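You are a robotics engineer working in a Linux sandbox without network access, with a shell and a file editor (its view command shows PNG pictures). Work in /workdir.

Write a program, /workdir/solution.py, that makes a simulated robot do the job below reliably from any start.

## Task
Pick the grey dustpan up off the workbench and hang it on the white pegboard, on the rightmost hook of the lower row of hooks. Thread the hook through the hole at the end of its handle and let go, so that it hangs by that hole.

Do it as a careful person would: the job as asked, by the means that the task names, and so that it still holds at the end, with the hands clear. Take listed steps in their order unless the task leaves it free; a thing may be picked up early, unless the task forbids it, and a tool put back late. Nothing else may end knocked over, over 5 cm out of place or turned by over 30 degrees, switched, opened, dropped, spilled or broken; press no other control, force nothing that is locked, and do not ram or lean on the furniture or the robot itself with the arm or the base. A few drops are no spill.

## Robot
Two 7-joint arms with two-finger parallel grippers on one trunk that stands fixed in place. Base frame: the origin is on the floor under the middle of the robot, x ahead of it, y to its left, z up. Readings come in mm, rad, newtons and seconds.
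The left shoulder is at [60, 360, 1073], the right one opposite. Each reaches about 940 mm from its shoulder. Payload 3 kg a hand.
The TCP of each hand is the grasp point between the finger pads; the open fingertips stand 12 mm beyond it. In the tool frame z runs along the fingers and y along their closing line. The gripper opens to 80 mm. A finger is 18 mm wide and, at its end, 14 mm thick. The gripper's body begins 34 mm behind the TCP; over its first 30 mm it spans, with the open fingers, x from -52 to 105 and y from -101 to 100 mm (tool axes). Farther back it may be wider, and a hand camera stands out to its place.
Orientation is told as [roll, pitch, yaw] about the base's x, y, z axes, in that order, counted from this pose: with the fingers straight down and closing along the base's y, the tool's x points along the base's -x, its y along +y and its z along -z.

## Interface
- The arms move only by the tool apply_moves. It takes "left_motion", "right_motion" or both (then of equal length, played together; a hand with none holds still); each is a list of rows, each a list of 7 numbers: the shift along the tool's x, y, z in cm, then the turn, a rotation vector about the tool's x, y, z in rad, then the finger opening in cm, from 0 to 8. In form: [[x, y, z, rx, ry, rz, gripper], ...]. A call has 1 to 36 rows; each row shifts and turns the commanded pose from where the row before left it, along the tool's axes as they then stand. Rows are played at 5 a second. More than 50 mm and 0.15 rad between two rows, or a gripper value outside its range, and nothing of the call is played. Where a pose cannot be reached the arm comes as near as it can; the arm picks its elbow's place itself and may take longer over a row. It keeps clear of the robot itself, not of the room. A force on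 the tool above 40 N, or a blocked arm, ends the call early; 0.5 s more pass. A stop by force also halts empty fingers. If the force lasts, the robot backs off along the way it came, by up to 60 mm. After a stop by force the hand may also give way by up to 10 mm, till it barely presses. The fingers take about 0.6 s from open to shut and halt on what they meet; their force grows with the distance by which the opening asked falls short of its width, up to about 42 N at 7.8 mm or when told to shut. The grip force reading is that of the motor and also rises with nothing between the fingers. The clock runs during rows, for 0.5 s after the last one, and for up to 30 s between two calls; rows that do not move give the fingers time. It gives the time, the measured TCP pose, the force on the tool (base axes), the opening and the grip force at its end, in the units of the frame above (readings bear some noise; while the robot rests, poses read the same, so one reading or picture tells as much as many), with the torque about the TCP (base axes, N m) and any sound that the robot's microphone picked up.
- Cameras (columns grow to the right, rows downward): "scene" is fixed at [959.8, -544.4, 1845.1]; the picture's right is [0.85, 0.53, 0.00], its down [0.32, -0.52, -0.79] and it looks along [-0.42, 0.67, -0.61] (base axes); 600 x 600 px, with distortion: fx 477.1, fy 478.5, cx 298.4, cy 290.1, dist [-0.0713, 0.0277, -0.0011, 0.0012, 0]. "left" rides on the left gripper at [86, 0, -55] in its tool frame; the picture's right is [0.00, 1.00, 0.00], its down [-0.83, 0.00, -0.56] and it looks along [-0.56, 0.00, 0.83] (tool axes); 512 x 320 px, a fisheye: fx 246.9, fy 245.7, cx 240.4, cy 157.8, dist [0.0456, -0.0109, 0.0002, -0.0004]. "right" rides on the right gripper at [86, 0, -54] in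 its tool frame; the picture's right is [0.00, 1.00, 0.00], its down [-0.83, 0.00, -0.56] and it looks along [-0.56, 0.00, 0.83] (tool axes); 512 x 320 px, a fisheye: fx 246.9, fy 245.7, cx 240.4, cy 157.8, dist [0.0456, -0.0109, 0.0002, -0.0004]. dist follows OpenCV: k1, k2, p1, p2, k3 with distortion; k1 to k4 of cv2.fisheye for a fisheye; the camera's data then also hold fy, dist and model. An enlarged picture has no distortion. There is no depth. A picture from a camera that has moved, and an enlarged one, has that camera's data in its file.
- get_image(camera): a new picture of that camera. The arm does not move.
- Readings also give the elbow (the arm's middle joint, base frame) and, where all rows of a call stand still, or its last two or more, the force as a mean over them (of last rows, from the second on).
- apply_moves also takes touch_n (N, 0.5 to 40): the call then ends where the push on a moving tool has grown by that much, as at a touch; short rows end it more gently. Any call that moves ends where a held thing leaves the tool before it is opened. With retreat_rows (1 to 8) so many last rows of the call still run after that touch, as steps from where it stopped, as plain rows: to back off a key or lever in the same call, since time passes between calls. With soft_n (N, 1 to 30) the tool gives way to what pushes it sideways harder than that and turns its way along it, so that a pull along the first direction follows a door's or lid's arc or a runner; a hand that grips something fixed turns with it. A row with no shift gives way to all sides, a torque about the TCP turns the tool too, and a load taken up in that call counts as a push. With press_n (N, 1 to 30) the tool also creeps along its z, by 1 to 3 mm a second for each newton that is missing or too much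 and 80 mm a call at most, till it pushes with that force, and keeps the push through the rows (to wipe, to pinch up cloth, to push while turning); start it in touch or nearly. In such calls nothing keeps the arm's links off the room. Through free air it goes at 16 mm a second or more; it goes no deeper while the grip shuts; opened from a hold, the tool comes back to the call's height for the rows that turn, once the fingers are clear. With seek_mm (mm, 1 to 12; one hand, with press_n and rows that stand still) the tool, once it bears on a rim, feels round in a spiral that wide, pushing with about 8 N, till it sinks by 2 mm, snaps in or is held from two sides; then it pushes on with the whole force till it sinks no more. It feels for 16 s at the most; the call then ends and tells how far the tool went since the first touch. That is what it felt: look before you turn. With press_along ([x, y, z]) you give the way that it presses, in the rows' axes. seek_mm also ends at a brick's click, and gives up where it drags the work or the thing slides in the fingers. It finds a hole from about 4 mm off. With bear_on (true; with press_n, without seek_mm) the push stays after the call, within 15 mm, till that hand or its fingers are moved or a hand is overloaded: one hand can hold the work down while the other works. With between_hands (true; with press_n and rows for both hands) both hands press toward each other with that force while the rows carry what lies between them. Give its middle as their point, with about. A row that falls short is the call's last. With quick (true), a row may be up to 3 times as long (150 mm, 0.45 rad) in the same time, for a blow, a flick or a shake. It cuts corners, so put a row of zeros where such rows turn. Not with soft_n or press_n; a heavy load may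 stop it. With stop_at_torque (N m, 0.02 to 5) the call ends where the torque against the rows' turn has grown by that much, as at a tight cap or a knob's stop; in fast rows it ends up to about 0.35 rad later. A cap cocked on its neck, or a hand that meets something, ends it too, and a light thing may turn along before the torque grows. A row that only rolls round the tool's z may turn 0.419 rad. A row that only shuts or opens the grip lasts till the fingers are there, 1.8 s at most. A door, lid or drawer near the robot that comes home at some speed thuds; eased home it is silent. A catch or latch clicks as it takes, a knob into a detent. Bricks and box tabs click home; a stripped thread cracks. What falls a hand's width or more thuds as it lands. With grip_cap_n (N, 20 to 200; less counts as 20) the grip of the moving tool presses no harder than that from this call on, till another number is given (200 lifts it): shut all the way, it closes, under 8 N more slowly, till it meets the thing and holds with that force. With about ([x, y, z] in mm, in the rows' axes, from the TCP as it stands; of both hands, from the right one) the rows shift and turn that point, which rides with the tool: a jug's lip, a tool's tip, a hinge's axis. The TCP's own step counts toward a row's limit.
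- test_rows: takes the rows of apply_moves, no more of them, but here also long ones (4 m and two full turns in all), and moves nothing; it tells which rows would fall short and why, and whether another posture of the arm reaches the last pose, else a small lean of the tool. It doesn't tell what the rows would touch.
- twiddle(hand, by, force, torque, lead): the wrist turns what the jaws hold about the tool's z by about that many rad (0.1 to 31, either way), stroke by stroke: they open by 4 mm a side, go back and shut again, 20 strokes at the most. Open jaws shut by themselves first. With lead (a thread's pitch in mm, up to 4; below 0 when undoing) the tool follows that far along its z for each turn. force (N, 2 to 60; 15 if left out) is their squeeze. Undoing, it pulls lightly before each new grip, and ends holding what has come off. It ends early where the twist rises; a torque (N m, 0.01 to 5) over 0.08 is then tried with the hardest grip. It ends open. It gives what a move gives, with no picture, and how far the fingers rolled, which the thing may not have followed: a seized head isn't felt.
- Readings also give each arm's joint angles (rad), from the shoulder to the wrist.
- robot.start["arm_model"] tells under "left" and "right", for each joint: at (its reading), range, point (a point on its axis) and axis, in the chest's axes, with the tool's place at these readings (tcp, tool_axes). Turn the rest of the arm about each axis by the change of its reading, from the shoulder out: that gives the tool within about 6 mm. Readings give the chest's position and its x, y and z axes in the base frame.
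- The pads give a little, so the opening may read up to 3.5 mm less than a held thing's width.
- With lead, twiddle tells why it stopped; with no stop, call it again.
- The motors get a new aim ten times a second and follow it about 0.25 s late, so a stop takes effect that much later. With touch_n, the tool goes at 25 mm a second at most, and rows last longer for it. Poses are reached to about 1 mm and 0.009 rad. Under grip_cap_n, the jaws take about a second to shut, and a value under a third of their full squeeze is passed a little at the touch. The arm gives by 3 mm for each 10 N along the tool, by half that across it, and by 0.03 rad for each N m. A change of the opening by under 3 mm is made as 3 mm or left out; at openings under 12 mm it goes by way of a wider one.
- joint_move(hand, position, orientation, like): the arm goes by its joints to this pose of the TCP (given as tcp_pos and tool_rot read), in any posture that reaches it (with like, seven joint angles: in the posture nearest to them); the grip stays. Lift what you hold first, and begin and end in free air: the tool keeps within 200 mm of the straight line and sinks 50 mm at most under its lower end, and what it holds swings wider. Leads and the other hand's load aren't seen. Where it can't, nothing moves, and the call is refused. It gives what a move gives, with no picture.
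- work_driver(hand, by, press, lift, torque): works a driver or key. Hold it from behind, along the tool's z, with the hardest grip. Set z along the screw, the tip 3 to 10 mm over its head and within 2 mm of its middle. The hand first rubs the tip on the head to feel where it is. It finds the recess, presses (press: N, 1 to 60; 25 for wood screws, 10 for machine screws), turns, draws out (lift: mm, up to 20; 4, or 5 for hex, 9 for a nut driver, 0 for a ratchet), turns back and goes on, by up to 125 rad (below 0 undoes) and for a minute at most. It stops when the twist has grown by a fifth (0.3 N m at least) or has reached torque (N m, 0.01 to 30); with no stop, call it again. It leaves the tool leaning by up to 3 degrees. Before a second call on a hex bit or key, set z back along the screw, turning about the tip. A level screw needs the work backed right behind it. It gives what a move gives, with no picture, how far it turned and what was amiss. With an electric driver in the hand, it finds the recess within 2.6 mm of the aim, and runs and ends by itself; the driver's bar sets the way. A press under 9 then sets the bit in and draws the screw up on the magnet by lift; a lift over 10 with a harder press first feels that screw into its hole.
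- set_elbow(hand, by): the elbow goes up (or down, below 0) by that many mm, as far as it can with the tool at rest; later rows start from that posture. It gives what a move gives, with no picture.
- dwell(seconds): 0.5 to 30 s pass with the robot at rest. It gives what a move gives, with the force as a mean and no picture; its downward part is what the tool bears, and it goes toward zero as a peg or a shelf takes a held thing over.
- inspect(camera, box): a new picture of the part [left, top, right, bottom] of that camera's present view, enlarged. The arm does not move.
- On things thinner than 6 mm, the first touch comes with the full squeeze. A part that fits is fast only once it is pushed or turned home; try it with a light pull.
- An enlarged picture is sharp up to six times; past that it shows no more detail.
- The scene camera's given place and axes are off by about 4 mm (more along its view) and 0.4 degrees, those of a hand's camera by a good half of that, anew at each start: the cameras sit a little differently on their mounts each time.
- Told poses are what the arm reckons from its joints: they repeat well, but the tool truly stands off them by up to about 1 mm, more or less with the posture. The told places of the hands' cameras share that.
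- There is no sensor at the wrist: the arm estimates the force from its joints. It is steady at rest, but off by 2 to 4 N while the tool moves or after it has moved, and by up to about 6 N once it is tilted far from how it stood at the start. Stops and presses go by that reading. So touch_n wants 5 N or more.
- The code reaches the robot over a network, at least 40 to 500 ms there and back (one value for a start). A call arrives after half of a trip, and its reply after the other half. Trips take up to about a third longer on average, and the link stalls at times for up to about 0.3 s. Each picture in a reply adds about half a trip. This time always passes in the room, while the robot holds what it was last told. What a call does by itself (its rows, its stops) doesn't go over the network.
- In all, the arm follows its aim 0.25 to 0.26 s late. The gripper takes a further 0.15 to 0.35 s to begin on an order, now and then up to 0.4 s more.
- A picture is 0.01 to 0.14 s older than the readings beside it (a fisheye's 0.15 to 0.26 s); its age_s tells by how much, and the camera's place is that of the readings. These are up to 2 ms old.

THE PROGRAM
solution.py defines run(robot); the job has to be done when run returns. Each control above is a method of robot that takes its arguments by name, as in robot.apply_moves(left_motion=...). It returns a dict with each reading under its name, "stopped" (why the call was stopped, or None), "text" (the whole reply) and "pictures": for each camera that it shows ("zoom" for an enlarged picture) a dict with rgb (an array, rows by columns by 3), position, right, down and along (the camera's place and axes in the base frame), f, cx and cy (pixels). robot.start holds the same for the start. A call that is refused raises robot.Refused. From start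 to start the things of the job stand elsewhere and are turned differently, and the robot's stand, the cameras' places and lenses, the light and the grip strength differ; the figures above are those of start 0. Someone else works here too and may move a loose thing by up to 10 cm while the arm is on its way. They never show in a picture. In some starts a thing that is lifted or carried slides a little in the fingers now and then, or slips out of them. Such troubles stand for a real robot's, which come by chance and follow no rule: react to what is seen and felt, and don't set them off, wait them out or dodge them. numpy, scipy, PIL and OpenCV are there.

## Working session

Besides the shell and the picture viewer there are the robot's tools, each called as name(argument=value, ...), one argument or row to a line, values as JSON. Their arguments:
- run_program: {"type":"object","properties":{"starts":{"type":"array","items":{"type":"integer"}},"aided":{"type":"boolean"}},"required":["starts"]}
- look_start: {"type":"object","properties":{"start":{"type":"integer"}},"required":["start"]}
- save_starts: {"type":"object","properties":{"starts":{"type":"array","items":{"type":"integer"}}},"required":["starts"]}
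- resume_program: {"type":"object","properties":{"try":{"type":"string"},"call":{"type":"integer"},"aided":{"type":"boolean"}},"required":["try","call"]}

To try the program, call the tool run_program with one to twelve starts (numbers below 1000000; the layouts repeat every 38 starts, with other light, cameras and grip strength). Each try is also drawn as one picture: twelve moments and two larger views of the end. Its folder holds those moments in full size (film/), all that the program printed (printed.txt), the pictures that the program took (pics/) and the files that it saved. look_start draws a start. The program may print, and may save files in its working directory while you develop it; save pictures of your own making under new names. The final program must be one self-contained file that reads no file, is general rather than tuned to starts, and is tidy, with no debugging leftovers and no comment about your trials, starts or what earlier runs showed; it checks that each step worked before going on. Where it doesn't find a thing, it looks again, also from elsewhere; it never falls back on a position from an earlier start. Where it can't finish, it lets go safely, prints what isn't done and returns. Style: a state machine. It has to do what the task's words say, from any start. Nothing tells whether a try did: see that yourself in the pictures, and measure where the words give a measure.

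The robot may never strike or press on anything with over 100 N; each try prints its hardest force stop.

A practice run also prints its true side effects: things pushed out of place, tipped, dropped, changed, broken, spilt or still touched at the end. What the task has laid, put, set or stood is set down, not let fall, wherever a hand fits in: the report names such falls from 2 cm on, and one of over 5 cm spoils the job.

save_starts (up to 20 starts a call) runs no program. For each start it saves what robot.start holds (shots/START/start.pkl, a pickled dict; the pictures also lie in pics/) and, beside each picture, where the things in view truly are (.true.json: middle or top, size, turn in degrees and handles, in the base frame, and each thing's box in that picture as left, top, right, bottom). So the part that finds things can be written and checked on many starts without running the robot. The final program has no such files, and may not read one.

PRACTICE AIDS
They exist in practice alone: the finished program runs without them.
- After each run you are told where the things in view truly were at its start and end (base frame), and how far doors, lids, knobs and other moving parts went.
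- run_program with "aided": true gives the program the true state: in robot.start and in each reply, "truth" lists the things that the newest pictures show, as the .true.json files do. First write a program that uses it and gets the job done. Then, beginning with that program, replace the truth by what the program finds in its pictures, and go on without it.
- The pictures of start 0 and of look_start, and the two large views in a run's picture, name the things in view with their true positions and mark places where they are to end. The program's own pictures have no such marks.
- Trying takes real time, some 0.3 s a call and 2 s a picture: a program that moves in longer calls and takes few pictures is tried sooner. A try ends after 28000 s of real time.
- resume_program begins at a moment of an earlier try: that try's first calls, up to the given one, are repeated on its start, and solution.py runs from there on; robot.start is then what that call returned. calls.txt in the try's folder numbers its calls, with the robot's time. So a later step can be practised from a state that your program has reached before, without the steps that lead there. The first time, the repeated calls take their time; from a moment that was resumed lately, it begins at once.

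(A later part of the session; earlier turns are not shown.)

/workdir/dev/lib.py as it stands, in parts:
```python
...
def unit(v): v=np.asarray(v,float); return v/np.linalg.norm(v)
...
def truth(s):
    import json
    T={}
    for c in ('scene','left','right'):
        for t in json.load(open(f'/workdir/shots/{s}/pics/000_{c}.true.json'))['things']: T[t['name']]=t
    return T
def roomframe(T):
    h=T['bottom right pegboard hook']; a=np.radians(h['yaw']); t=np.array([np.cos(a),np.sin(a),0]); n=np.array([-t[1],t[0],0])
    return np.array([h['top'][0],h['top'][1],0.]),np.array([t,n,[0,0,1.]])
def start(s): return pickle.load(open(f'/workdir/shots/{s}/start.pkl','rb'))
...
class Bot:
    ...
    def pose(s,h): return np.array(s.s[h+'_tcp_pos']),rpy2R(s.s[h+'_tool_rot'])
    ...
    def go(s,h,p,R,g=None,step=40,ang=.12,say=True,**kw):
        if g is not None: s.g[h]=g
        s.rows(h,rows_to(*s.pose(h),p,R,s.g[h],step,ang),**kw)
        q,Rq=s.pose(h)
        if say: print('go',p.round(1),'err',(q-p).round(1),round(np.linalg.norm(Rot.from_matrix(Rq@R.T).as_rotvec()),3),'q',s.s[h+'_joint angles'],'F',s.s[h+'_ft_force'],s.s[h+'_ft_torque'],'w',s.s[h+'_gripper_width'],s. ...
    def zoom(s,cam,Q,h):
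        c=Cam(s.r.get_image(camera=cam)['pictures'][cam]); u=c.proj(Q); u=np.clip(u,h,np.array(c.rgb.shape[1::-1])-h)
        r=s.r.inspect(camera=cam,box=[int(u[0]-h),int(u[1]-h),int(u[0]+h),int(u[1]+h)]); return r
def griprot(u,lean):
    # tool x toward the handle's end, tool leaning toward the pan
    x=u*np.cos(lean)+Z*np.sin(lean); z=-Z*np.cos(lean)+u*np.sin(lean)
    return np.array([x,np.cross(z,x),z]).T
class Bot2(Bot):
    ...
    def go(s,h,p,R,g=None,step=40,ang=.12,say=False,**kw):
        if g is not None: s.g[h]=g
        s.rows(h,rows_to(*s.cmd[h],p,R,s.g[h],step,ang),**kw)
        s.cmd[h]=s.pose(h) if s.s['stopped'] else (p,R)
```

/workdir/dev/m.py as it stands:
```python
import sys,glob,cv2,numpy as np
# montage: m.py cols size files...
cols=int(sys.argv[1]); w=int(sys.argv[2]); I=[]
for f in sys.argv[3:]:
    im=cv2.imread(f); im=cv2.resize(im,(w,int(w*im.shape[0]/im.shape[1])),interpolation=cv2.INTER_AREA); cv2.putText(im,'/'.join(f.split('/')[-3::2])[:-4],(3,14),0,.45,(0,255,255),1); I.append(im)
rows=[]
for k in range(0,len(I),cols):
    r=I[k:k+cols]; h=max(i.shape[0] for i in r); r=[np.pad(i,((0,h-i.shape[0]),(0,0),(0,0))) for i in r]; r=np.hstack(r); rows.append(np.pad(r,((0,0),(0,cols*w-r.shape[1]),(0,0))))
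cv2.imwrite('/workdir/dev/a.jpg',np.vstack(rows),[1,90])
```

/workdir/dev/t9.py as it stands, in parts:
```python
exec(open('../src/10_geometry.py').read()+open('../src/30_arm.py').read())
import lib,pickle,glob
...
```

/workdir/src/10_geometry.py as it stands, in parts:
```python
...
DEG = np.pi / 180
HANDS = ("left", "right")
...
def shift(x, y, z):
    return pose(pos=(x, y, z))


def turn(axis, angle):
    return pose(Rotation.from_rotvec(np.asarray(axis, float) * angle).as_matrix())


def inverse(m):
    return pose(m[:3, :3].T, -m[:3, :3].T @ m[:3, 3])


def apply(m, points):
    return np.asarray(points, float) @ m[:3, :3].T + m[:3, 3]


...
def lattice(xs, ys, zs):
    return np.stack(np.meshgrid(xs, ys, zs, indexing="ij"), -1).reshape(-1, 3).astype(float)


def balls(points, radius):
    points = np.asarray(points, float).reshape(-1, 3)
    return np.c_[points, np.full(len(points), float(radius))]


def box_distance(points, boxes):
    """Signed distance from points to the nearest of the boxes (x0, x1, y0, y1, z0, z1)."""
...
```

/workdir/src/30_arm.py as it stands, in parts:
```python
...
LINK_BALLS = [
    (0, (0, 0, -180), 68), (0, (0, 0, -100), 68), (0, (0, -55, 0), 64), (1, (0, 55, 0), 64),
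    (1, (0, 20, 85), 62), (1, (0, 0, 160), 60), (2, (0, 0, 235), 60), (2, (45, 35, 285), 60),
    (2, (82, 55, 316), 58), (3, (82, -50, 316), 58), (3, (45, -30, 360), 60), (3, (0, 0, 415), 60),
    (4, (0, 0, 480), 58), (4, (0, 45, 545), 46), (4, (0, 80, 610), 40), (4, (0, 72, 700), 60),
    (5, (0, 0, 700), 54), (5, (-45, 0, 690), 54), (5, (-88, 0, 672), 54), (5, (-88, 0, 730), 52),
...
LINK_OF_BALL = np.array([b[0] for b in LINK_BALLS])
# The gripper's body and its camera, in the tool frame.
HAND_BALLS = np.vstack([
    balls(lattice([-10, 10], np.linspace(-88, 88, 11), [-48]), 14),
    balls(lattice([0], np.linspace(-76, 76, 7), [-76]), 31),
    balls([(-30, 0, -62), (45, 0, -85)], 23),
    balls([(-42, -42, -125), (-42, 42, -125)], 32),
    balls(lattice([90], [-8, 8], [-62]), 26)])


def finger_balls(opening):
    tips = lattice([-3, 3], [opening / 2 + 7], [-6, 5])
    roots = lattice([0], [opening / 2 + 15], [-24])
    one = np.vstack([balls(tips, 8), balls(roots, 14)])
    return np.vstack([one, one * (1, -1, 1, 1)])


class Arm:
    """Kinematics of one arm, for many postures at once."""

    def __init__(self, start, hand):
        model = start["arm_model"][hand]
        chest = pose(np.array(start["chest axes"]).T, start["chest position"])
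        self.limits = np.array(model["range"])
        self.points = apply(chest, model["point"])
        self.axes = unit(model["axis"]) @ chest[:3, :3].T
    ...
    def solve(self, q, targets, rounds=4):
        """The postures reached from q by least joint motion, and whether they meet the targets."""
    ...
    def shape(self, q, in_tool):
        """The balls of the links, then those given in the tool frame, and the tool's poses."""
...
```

View /workdir/dev/a.jpg

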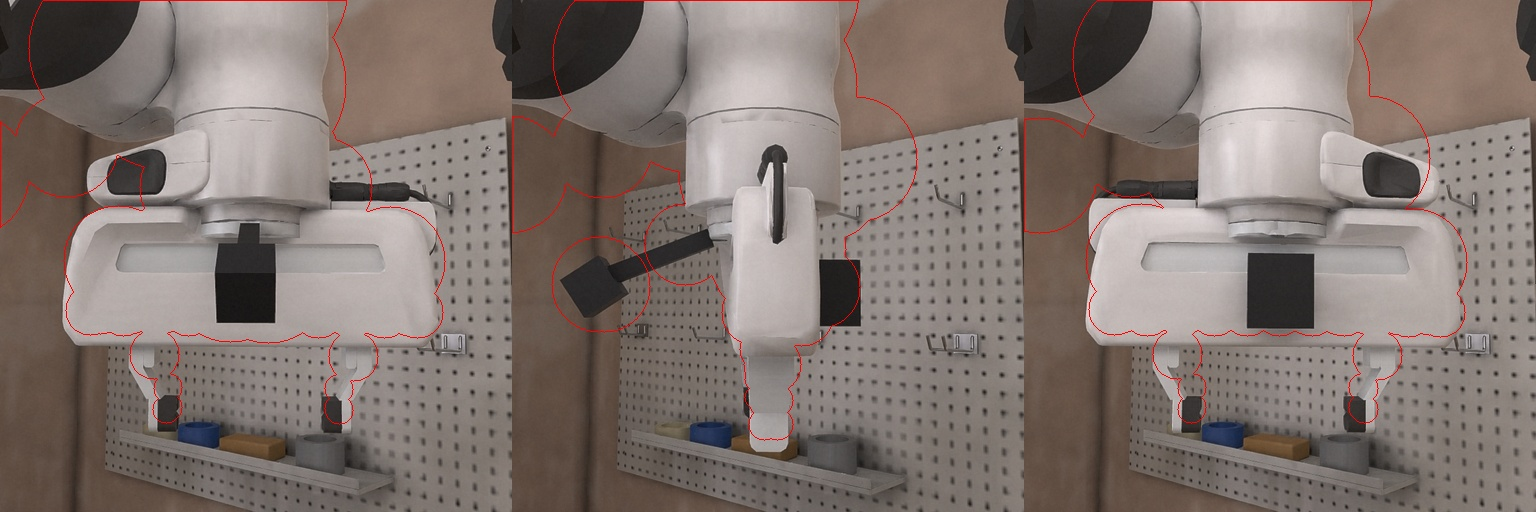

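```bash
cd /workdir; python3 - <<'E'
s=open('src/30_arm.py').read()
a=s.index('HAND_BALLS = '); b=s.index('class Arm')
s=s[:a]+'''HAND_BALLS = np.vstack([
    balls(lattice([-10, 10], np.linspace(-91, 91, 13), [-44]), 12),
    balls(lattice([0], np.linspace(-80, 80, 9), [-66, -88]), 25),
    balls(lattice([-38], [-7, 7], [-54, -70]), 16),
    balls([(0, -72, -112), (-35, 35, -122), (-50, 64, -118), (50, 0, -85)], 26),
    balls([(90, 0, -66)], 30)])


def finger_balls(opening):
    tips = lattice([-3, 3], [opening / 2 + 7], [-6, 5])
    roots = lattice([0], [opening / 2 + 15], [-24])
    one = np.vstack([balls(tips, 8), balls(roots, 14)])
    return np.vstack([one, one * (1, -1, 1, 1)])


'''+s[b:]
open('src/30_arm.py','w').write(s)
E
cat > src/20_shapes.py <<'E'

# ------------------------------------------------------------------ shapes of the things

# Dustpan frame: origin in the middle of the hole, x toward the handle's end, z along the hole,
# on the open side.
PAN_FLOOR = -52.0
PAN_BACK, PAN_LIP, PAN_HALF, PAN_RIM = -115.0, -327.0, 121.0, -2.0
HANDLE_SLOPE = 0.095
PAN_BALLS = np.vstack([
    balls(lattice(np.linspace(-140, -240, 4), np.linspace(-98, 98, 7), [-27]), 28),
    balls(lattice([-275, -315], np.linspace(-110, 110, 9), [-42]), 15),
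    balls([(x, 0, x * HANDLE_SLOPE) for x in (3, -17, -37)], 12)])
PAN_BOXES = [(PAN_LIP, PAN_BACK, -PAN_HALF, PAN_HALF, PAN_FLOOR, PAN_RIM), (PAN_BACK, 16, -11, 11, -22, 10)]

# Board and hook frames: x to the right, y into the wall, z up. The hook's origin is the bend of its
# right prong.
WIRE = 2.5
PRONG_GAP = 22.0
TIP_LENGTH, TIP_RISE = 19.6, 64 * DEG
TIP = TIP_LENGTH * np.array([0, -np.cos(TIP_RISE), np.sin(TIP_RISE)])
ROOT = np.array([0, 79.0, -3.7])
HOOK_OUT = 83.0
SHELF_BOX = (-800, -104, -14, HOOK_OUT, -215, -175)

# Drill frame: origin on the bench under the spindle, y from the drill's front toward its column.
DRILL_FOOT = (-100, 100, -103, 197, 0, 40)
DRILL_HEAD = (-52, 52, -46, 194, 275, 410)
DRILL_BOXES = [DRILL_FOOT, DRILL_HEAD, (-96, 96, -92, 120, 40, 66), (-96, 96, 76, 98, 66, 96),
               (-26, 26, 120, 172, 40, 275), (-20, 20, -20, 20, 115, 275), (-60, 60, -56, 282, 405, 468),
               (-54, 54, 180, 282, 275, 410), (-20, 20, 130, 180, 468, 492), (-40, -5, -64, -46, 300, 340),
               (52, 95, -10, 62, 315, 400), (65, 105, -62, 10, 375, 450), (70, 112, -122, -55, 435, 500)]

STAND_BOXES = [(-200, 200, -520, 520, 0, 745), (-200, 10, -110, 110, 745, 1550)]


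def grip_on_handle(along, lean, roll=0.0):
    """The tool in the dustpan frame: across the handle, camera over the hole, leaning to the pan."""
    return (shift(along, 0, along * HANDLE_SLOPE - 1) @ turn(X, roll) @ turn(Y, -lean)
            @ pose(np.diag([1.0, -1.0, -1.0])))


# The way of the hole round the bend: turn from the tip's direction in degrees, y and z from the bend.
ROUND_THE_BEND = np.array([(0, -4.4, 9.0), (8, -2.7, 6.3), (14, -1.7, 4.8), (22, -0.6, 3.6), (31, 1.3, 2.2),
                           (39, 3.2, 1.2), (47, 5.5, 0.5), (53, 10.0, 0.0), (54, 22.0, -0.4)])


def on_hook(place, swing, aside):
    """The dustpan in the hook frame: hole at place, swung down from the tip's direction and aside."""
    return (pose(pos=place) @ turn(X, 90 * DEG - TIP_RISE + swing) @ turn(Z, 90 * DEG + aside))


def over_tip(height, aside):
    return on_hook(TIP + height * unit(TIP), 0, aside)


def threading(aside):
    return [on_hook((0, y, z), swing * DEG, aside) for swing, y, z in ROUND_THE_BEND]

E
cat > src/40_plan.py <<'E'

# ------------------------------------------------------------------ planning

class Space:
    """What one arm has to keep clear of, and its ways among these things."""

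    def __init__(self, arm, obstacles, other, opening, load=None):
        self.arm = arm
        self.obstacles = [(inverse(frame), boxes) for frame, boxes in obstacles]
        self.other = other
        self.in_tool = np.vstack([HAND_BALLS, finger_balls(opening)])
        self.load_from = len(LINK_BALLS) + len(self.in_tool)
        if load is not None:
            self.in_tool = np.vstack([self.in_tool, np.c_[apply(load, PAN_BALLS[:, :3]), PAN_BALLS[:, 3]]])
        self.rng = np.random.default_rng(0)

    def clearances(self, q):
        """The room left round the links, the hand and the load, for each row of q."""
        centres, radii, _ = self.arm.shape(q, self.in_tool)
        links = len(LINK_BALLS)
        room = np.full(centres.shape[:2], 200.0)
        moving = centres[:, 4:]
        for into, boxes in self.obstacles:
            room[:, 4:] = np.minimum(room[:, 4:], box_distance(apply(into, moving), boxes) - radii[4:])

        def apart(a, b, b_radii):
            square = (a ** 2).sum(-1)[..., None] + (b ** 2).sum(-1)[..., None, :] - 2 * a @ np.swapaxes(b, -1, -2)
            return (np.sqrt(np.maximum(square, 0)) - b_radii).min(-1)

        room = np.minimum(room, apart(centres, self.other[:, :3], self.other[:, 3]) - radii - 15)
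        upper = LINK_OF_BALL <= 3
        room[:, links:] = np.minimum(room[:, links:], apart(
            centres[:, links:], centres[:, :links][:, upper], radii[:links][upper]) - radii[links:] - 15)
        load = room[:, self.load_from:].min(1) if len(radii) > self.load_from else np.full(len(room), 200.0)
        return room[:, :links].min(1), room[:, links:self.load_from].min(1), load

    def clearance(self, q):
        return np.minimum.reduce(self.clearances(q))

    def postures(self, targets, seeds=10, near=None):
        """Postures that reach each target: the index of the target, and the posture."""
        index = np.repeat(np.arange(len(targets)), seeds)
        targets = np.asarray(targets)[index]
        away = targets[:, :3, 3] - self.arm.shoulder
        sense = self.arm.axes[0, 2]
        swivel = self.rng.uniform(-1.3, 1.3, len(index))
        q = np.tile([0, 0.2, 0, 1.5, 0, 1.5, 0], (len(index), 1))
        q[:, 0] = sense * np.arctan2(away[:, 1], away[:, 0]) + swivel
        q[:, 2] = -swivel
        q[:, 1] += self.rng.uniform(-0.7, 0.5, len(index))
        q[:, 4] = self.rng.uniform(-1, 1, len(index))
        q[:, 6] = self.rng.uniform(*self.arm.limits[6], len(index))
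        if near is not None:
            q[::seeds] = near
        q, met = self.arm.solve(q, targets, 30)
        return index[met], q[met]

    def trace(self, q, ways):
        """Follows straight ways (one for each row of q), as the arm does. Gives the last postures,
        and along each way the least joint slack and the least room round links, hand and load."""
        slack = self.arm.slack(q)
        room = np.array(self.clearances(q))
        for targets in np.swapaxes(ways, 0, 1):
            q, met = self.arm.solve(q, targets, 6)
            slack = np.where(met, np.minimum(slack, self.arm.slack(q)), -1)
            room = np.minimum(room, self.clearances(q))
        return q, slack, room

E
cat > dev/env.py <<'E'
import glob,sys,pickle,json,time
_src=''.join(open(f).read() for f in sorted(glob.glob('/workdir/src/*.py')))
exec(compile(_src,'/workdir/solution_all.py','exec'))
sys.path.insert(0,'/workdir/dev')
import lib
np.set_printoptions(precision=2,suppress=True,linewidth=170)
def true_frames(s,T=None):
    T=T or lib.truth(s); o,B=lib.roomframe(T); room=pose(B.T,o)
    hook=room@shift(11,-26.7,1401); drill=room@shift(432,-319,880)
    d=T['dustpan']; c=np.array(d['centre']); pan=pose(pos=(c[0],c[1],932))@turn(Z,d['yaw']*DEG+np.pi)@shift(155.5,0,0)
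    return hook,drill,pan,room
E
cat > dev/t10.py <<'E'
from env import *
for s in range(38):
    st=lib.start(s); hook,drill,pan,room=true_frames(s); line=f'{s:2d} '
    obs=[(drill,DRILL_BOXES),(hook,[SHELF_BOX,(-2000,2000,HOOK_OUT,300,-1400,1000)]),(room,[(122,2000,-640,75,0,880)]),(np.eye(4),STAND_BOXES)]
    for h in HANDS:
        A=Arm(st,h); other=np.array([[0,0,0,1.]])
        sp=Space(A,obs,other,38)
        G=[(a,l,r) for a in(-76,-68,-58) for l in(5,15,25) for r in (0,)]
        idx,q=sp.postures([pan@grip_on_handle(a,l*DEG,r*DEG) for a,l,r in G],20)
        best='-'
        if len(q):
            ways=np.array([[shift(0,0,z)@pan@grip_on_handle(G[i][0],G[i][1]*DEG) for z in(25,50,75,100)] for i in idx])
            _,sl,rm=sp.trace(q,ways); sc=np.minimum.reduce([sl*100,rm[0]-10,rm[1]]); k=sc.argmax(); best=f'{G[idx[k]]} sl{sl[k]:.2f} L{rm[0,k]:.0f} H{rm[1,k]:.0f} q4 {q[k,3]:.1f}'
        line+=f'| {h[0]} pick {best:42s} hang '
        for l,asd in((5,10),(25,10),(25,35)):
            g=grip_on_handle(-68,l*DEG); sp=Space(A,obs,other,22,inverse(g))
            way=np.array([hook@p@g for p in [over_tip(40,asd*DEG),over_tip(15,asd*DEG)]+threading(asd*DEG)])
            idx,q=sp.postures(way[:1],30)
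            if len(q):
                _,sl,rm=sp.trace(q,np.tile(way,(len(q),1,1,1))); sl=np.where(rm[0]>10,sl,-2); line+=f'{sl.max():5.2f} '
            else: line+='  -   '
    print(line)
E
cd dev; time python3 t10.py
```

```text
 0 | l pick (-58, 5, 0) sl0.36 L97 H32 q4 1.8          hang  1.05  0.59  0.95 | r pick (-58, 5, 0) sl0.78 L122 H32 q4 2.3         hang   -     -     -   
 1 | l pick (-58, 5, 0) sl0.69 L101 H32 q4 2.3         hang  1.00  0.77  1.08 | r pick (-58, 25, 0) sl0.33 L111 H32 q4 2.1        hang   -     -     -   
 2 | l pick (-68, 15, 0) sl1.14 L49 H31 q4 1.9         hang  0.89  0.84  1.03 | r pick (-68, 15, 0) sl0.32 L94 H31 q4 2.5         hang   -     -     -   
 3 | l pick (-76, 25, 0) sl0.99 L73 H11 q4 2.0         hang  1.09  0.71  1.00 | r pick (-76, 25, 0) sl1.02 L73 H11 q4 1.8         hang   -     -     -   
 4 | l pick (-58, 25, 0) sl0.75 L57 H32 q4 1.1         hang  1.09  0.71  0.99 | r pick (-58, 15, 0) sl0.91 L83 H32 q4 2.0         hang   -     -     -   
 5 | l pick (-58, 25, 0) sl1.04 L78 H32 q4 1.8         hang  1.00  0.77  1.08 | r pick (-58, 25, 0) sl0.79 L111 H32 q4 2.2        hang   -     -     -   
 6 | l pick (-76, 15, 0) sl0.98 L88 H29 q4 2.0         hang  1.05  0.65  1.14 | r pick (-76, 15, 0) sl0.95 L88 H29 q4 1.6         hang   -     -     -   
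 7 | l pick (-76, 25, 0) sl0.79 L106 H21 q4 1.9        hang  0.88  0.87  0.92 | r pick (-76, 25, 0) sl1.21 L106 H21 q4 1.8        hang   -     -     -   
 8 | l pick (-76, 25, 0) sl-1.00 L27 H30 q4 0.5        hang   -     -     -   | r pick -                                          hang  0.83  0.04 -1.00 
 9 | l pick (-68, 25, 0) sl1.08 L110 H31 q4 1.7        hang  0.87  0.86  0.92 | r pick (-68, 25, 0) sl0.94 L110 H31 q4 1.9        hang   -     -     -   
10 | l pick (-58, 5, 0) sl0.35 L85 H32 q4 1.3          hang  0.89  0.84  1.03 | r pick (-58, 5, 0) sl0.39 L122 H32 q4 2.6         hang   -     -     -   
11 | l pick (-76, 25, 0) sl1.07 L77 H14 q4 1.7         hang  1.11  0.71  1.12 | r pick (-76, 25, 0) sl1.07 L96 H14 q4 1.9         hang   -     -     -   
12 | l pick (-58, 5, 0) sl0.86 L122 H32 q4 1.1         hang   -     -     -   | r pick (-58, 5, 0) sl0.55 L122 H32 q4 2.5         hang  0.62  0.34  0.02 
13 | l pick (-76, 5, 0) sl0.82 L113 H29 q4 2.2         hang  1.05  0.65  1.13 | r pick (-76, 5, 0) sl0.56 L113 H29 q4 1.3         hang   -     -     -   
14 | l pick (-58, 5, 0) sl0.76 L111 H28 q4 2.3         hang  1.05  0.59  0.95 | r pick (-58, 5, 0) sl0.32 L111 H28 q4 1.6         hang   -     -     -   
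15 | l pick (-58, 5, 0) sl0.43 L94 H32 q4 1.4          hang  0.89  0.84  1.03 | r pick (-58, 5, 0) sl0.39 L118 H32 q4 2.6         hang   -     -     -   
16 | l pick (-58, 5, 0) sl0.76 L115 H30 q4 2.3         hang  1.05  0.59  0.95 | r pick (-58, 5, 0) sl0.45 L115 H30 q4 1.5         hang   -     -     -   
17 | l pick (-76, 25, 0) sl0.52 L82 H30 q4 0.8         hang   -     -     -   | r pick (-68, 5, 0) sl0.17 L80 H17 q4 2.9          hang   -    0.20 -1.00 
18 | l pick (-58, 15, 0) sl0.67 L117 H32 q4 2.4        hang  1.00  0.77  1.08 | r pick (-58, 15, 0) sl0.59 L101 H32 q4 2.0        hang   -     -     -   
19 | l pick (-58, 5, 0) sl0.93 L122 H32 q4 2.1         hang  1.09  0.71  0.99 | r pick (-58, 25, 0) sl0.50 L111 H32 q4 2.3        hang   -     -     -   
20 | l pick (-76, 25, 0) sl0.96 L91 H11 q4 1.8         hang  0.87  0.86  0.92 | r pick (-76, 25, 0) sl1.15 L91 H11 q4 1.7         hang   -     -     -   
21 | l pick (-76, 25, 0) sl0.78 L109 H30 q4 2.2        hang  1.05  0.59  0.95 | r pick (-76, 25, 0) sl1.00 L109 H30 q4 2.0        hang   -     -     -   
22 | l pick (-58, 5, 0) sl0.89 L122 H32 q4 2.2         hang  1.09  1.03  1.09 | r pick (-58, 5, 0) sl0.48 L108 H32 q4 2.4         hang   -     -     -   
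23 | l pick (-58, 5, 0) sl0.46 L73 H32 q4 1.0          hang  1.09  0.71  1.00 | r pick (-58, 5, 0) sl0.87 L114 H32 q4 2.2         hang   -     -     -   
24 | l pick (-68, 25, 0) sl1.08 L64 H-7 q4 2.0         hang  1.05  0.59  0.95 | r pick (-68, 25, 0) sl0.66 L64 H-7 q4 1.8         hang   -     -     -   
25 | l pick (-58, 5, 0) sl0.34 L122 H32 q4 1.7         hang  0.87  0.86  0.92 | r pick (-58, 5, 0) sl1.16 L122 H32 q4 1.9         hang   -     -     -   
26 | l pick -                                          hang  0.89  0.84  1.03 | r pick (-58, 25, 0) sl0.59 L111 H63 q4 2.4        hang   -     -     -   
27 | l pick (-58, 25, 0) sl0.34 L41 H32 q4 2.0         hang  0.89  0.84  1.03 | r pick (-58, 15, 0) sl0.34 L118 H32 q4 2.7        hang   -     -     -   
28 | l pick (-76, 25, 0) sl1.03 L68 H17 q4 1.5         hang   -     -     -   | r pick (-76, 15, 0) sl0.18 L94 H16 q4 2.9         hang  0.62  0.34  0.02 
29 | l pick (-58, 5, 0) sl0.35 L95 H32 q4 1.0          hang  1.11  0.71  1.12 | r pick (-58, 5, 0) sl0.92 L122 H32 q4 2.1         hang   -     -     -   
30 | l pick (-58, 5, 0) sl0.34 L44 H32 q4 2.1          hang  1.11  0.71  1.12 | r pick (-58, 5, 0) sl0.99 L122 H32 q4 2.1         hang   -     -     -   
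31 | l pick (-76, 25, 0) sl0.84 L96 H13 q4 2.0         hang  1.05  0.65  1.14 | r pick (-76, 25, 0) sl1.20 L96 H13 q4 1.8         hang   -     -     -   
32 | l pick (-76, 5, 0) sl1.01 L61 H9 q4 2.0           hang  1.05  0.59  0.95 | r pick (-76, 5, 0) sl0.89 L61 H9 q4 1.6           hang   -     -     -   
33 | l pick (-68, 25, 0) sl0.80 L108 H31 q4 2.2        hang  1.05  0.65  1.14 | r pick (-68, 25, 0) sl0.58 L104 H31 q4 1.7        hang   -     -     -   
34 | l pick (-58, 5, 0) sl0.70 L109 H32 q4 2.3         hang  0.88  0.88  0.92 | r pick (-58, 5, 0) sl0.47 L122 H32 q4 2.1         hang   -     -     -   
35 | l pick (-58, 15, 0) sl0.81 L63 H32 q4 1.1         hang  1.11  0.71  1.12 | r pick (-58, 5, 0) sl1.18 L85 H32 q4 1.9          hang   -     -     -   
36 | l pick (-76, 25, 0) sl0.77 L82 H20 q4 1.2         hang   -     -     -   | r pick (-58, 5, 0) sl0.11 L48 H12 q4 2.9          hang  0.62  0.34  0.02 
37 | l pick (-58, 5, 0) sl0.54 L74 H32 q4 1.0          hang   -     -     -   | r pick (-58, 25, 0) sl0.22 L111 H24 q4 2.8        hang  0.83  0.04 -1.00 
real	0m12.585s
user	0m12.399s
sys	0m0.240s
```

```bash
cd /workdir; cat dev/lib.py > solution.py; cat >> solution.py <<'E'
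def run(robot):
    b=Bot2(robot); T={t['name']:t for t in b.s['truth']}; h='left'
    d=T['dustpan']; c=np.array(d['centre']); c[2]=880; a=np.radians(d['yaw']); u=-np.array([np.cos(a),np.sin(a),0]); v=np.cross(Z,u)
    hole=c+u*155.5+Z*52
    R=griprot(u,np.radians(25)); cam=R@np.array([86,0,-55])
    b.go(h,hole+Z*300-cam,R)
    for du,dv in ((-10,0),(-10,55),(-10,-55),(-65,0),(20,0)):
        b.go(h,hole+Z*130+u*du+v*dv-cam,R); b.zoom(h,hole,32); b.zoom(h,hole-u*45,100)
    for du,dv in ((-120,130),(-120,-100),(-30,0)):
        b.go(h,hole+Z*380+u*du+v*dv-cam,R); b.zoom(h,hole-u*200-Z*30,105)
E
```

```text
(no output)
```

run_program(
  starts=[34],
  aided=true,
)

```text
start 34: the program ran to its end; ended at 23 s after 35 calls; force stops 0; side effects: none; picture: runs/013_start34/film.png
truly, at the start (base frame, mm): dustpan middle [532.0, 4.0, 912.0], turned -41.0 degrees; bottom right pegboard hook top [769.0, 602.0, 1403.0], turned -45.0 degrees
truly, at the end (base frame, mm): dustpan middle [532.0, 4.0, 912.0], turned -41.0 degrees; bottom right pegboard hook top [769.0, 602.0, 1403.0], turned -45.0 degrees; borer switch middle [798.0, 51.0, 1200.0], turned to -12.0 degrees (shut -12.0, open 12.0); borer spindle middle [849.0, 71.0, 1110.0], slid to -0.0 (shut 0.0, open 55.0); borer feed lever middle [881.0, -14.0, 1298.0], turned to -0.0 degrees (shut 0.0, open 80.0)
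truly, parts that move: borer switch turns from -12 (shut) to 12 (open) degrees: -12 at the start, -12 to -12 on the way, -12 at the end; borer spindle slides from 0 (shut) to 55 (open) mm: -0 at the start, -0 to -0 on the way, -0 at the end; borer feed lever turns from 0 (shut) to 80 (open) degrees: -0 at the start, -0 to -0 on the way, -0 at the end
```

```bash
cd /workdir; d=$(ls -d runs/* | tail -1); F=($(ls $d/pics/*zoom.png)); echo ${F[@]##*/}; python3 dev/m.py 3 512 ${F[0]} ${F[2]} ${F[4]} ${F[10]} ${F[11]} ${F[12]}
```

```text
005_zoom.png 007_zoom.png 010_zoom.png 012_zoom.png 015_zoom.png 017_zoom.png 021_zoom.png 023_zoom.png 026_zoom.png 028_zoom.png 032_zoom.png 035_zoom.png 039_zoom.png
```

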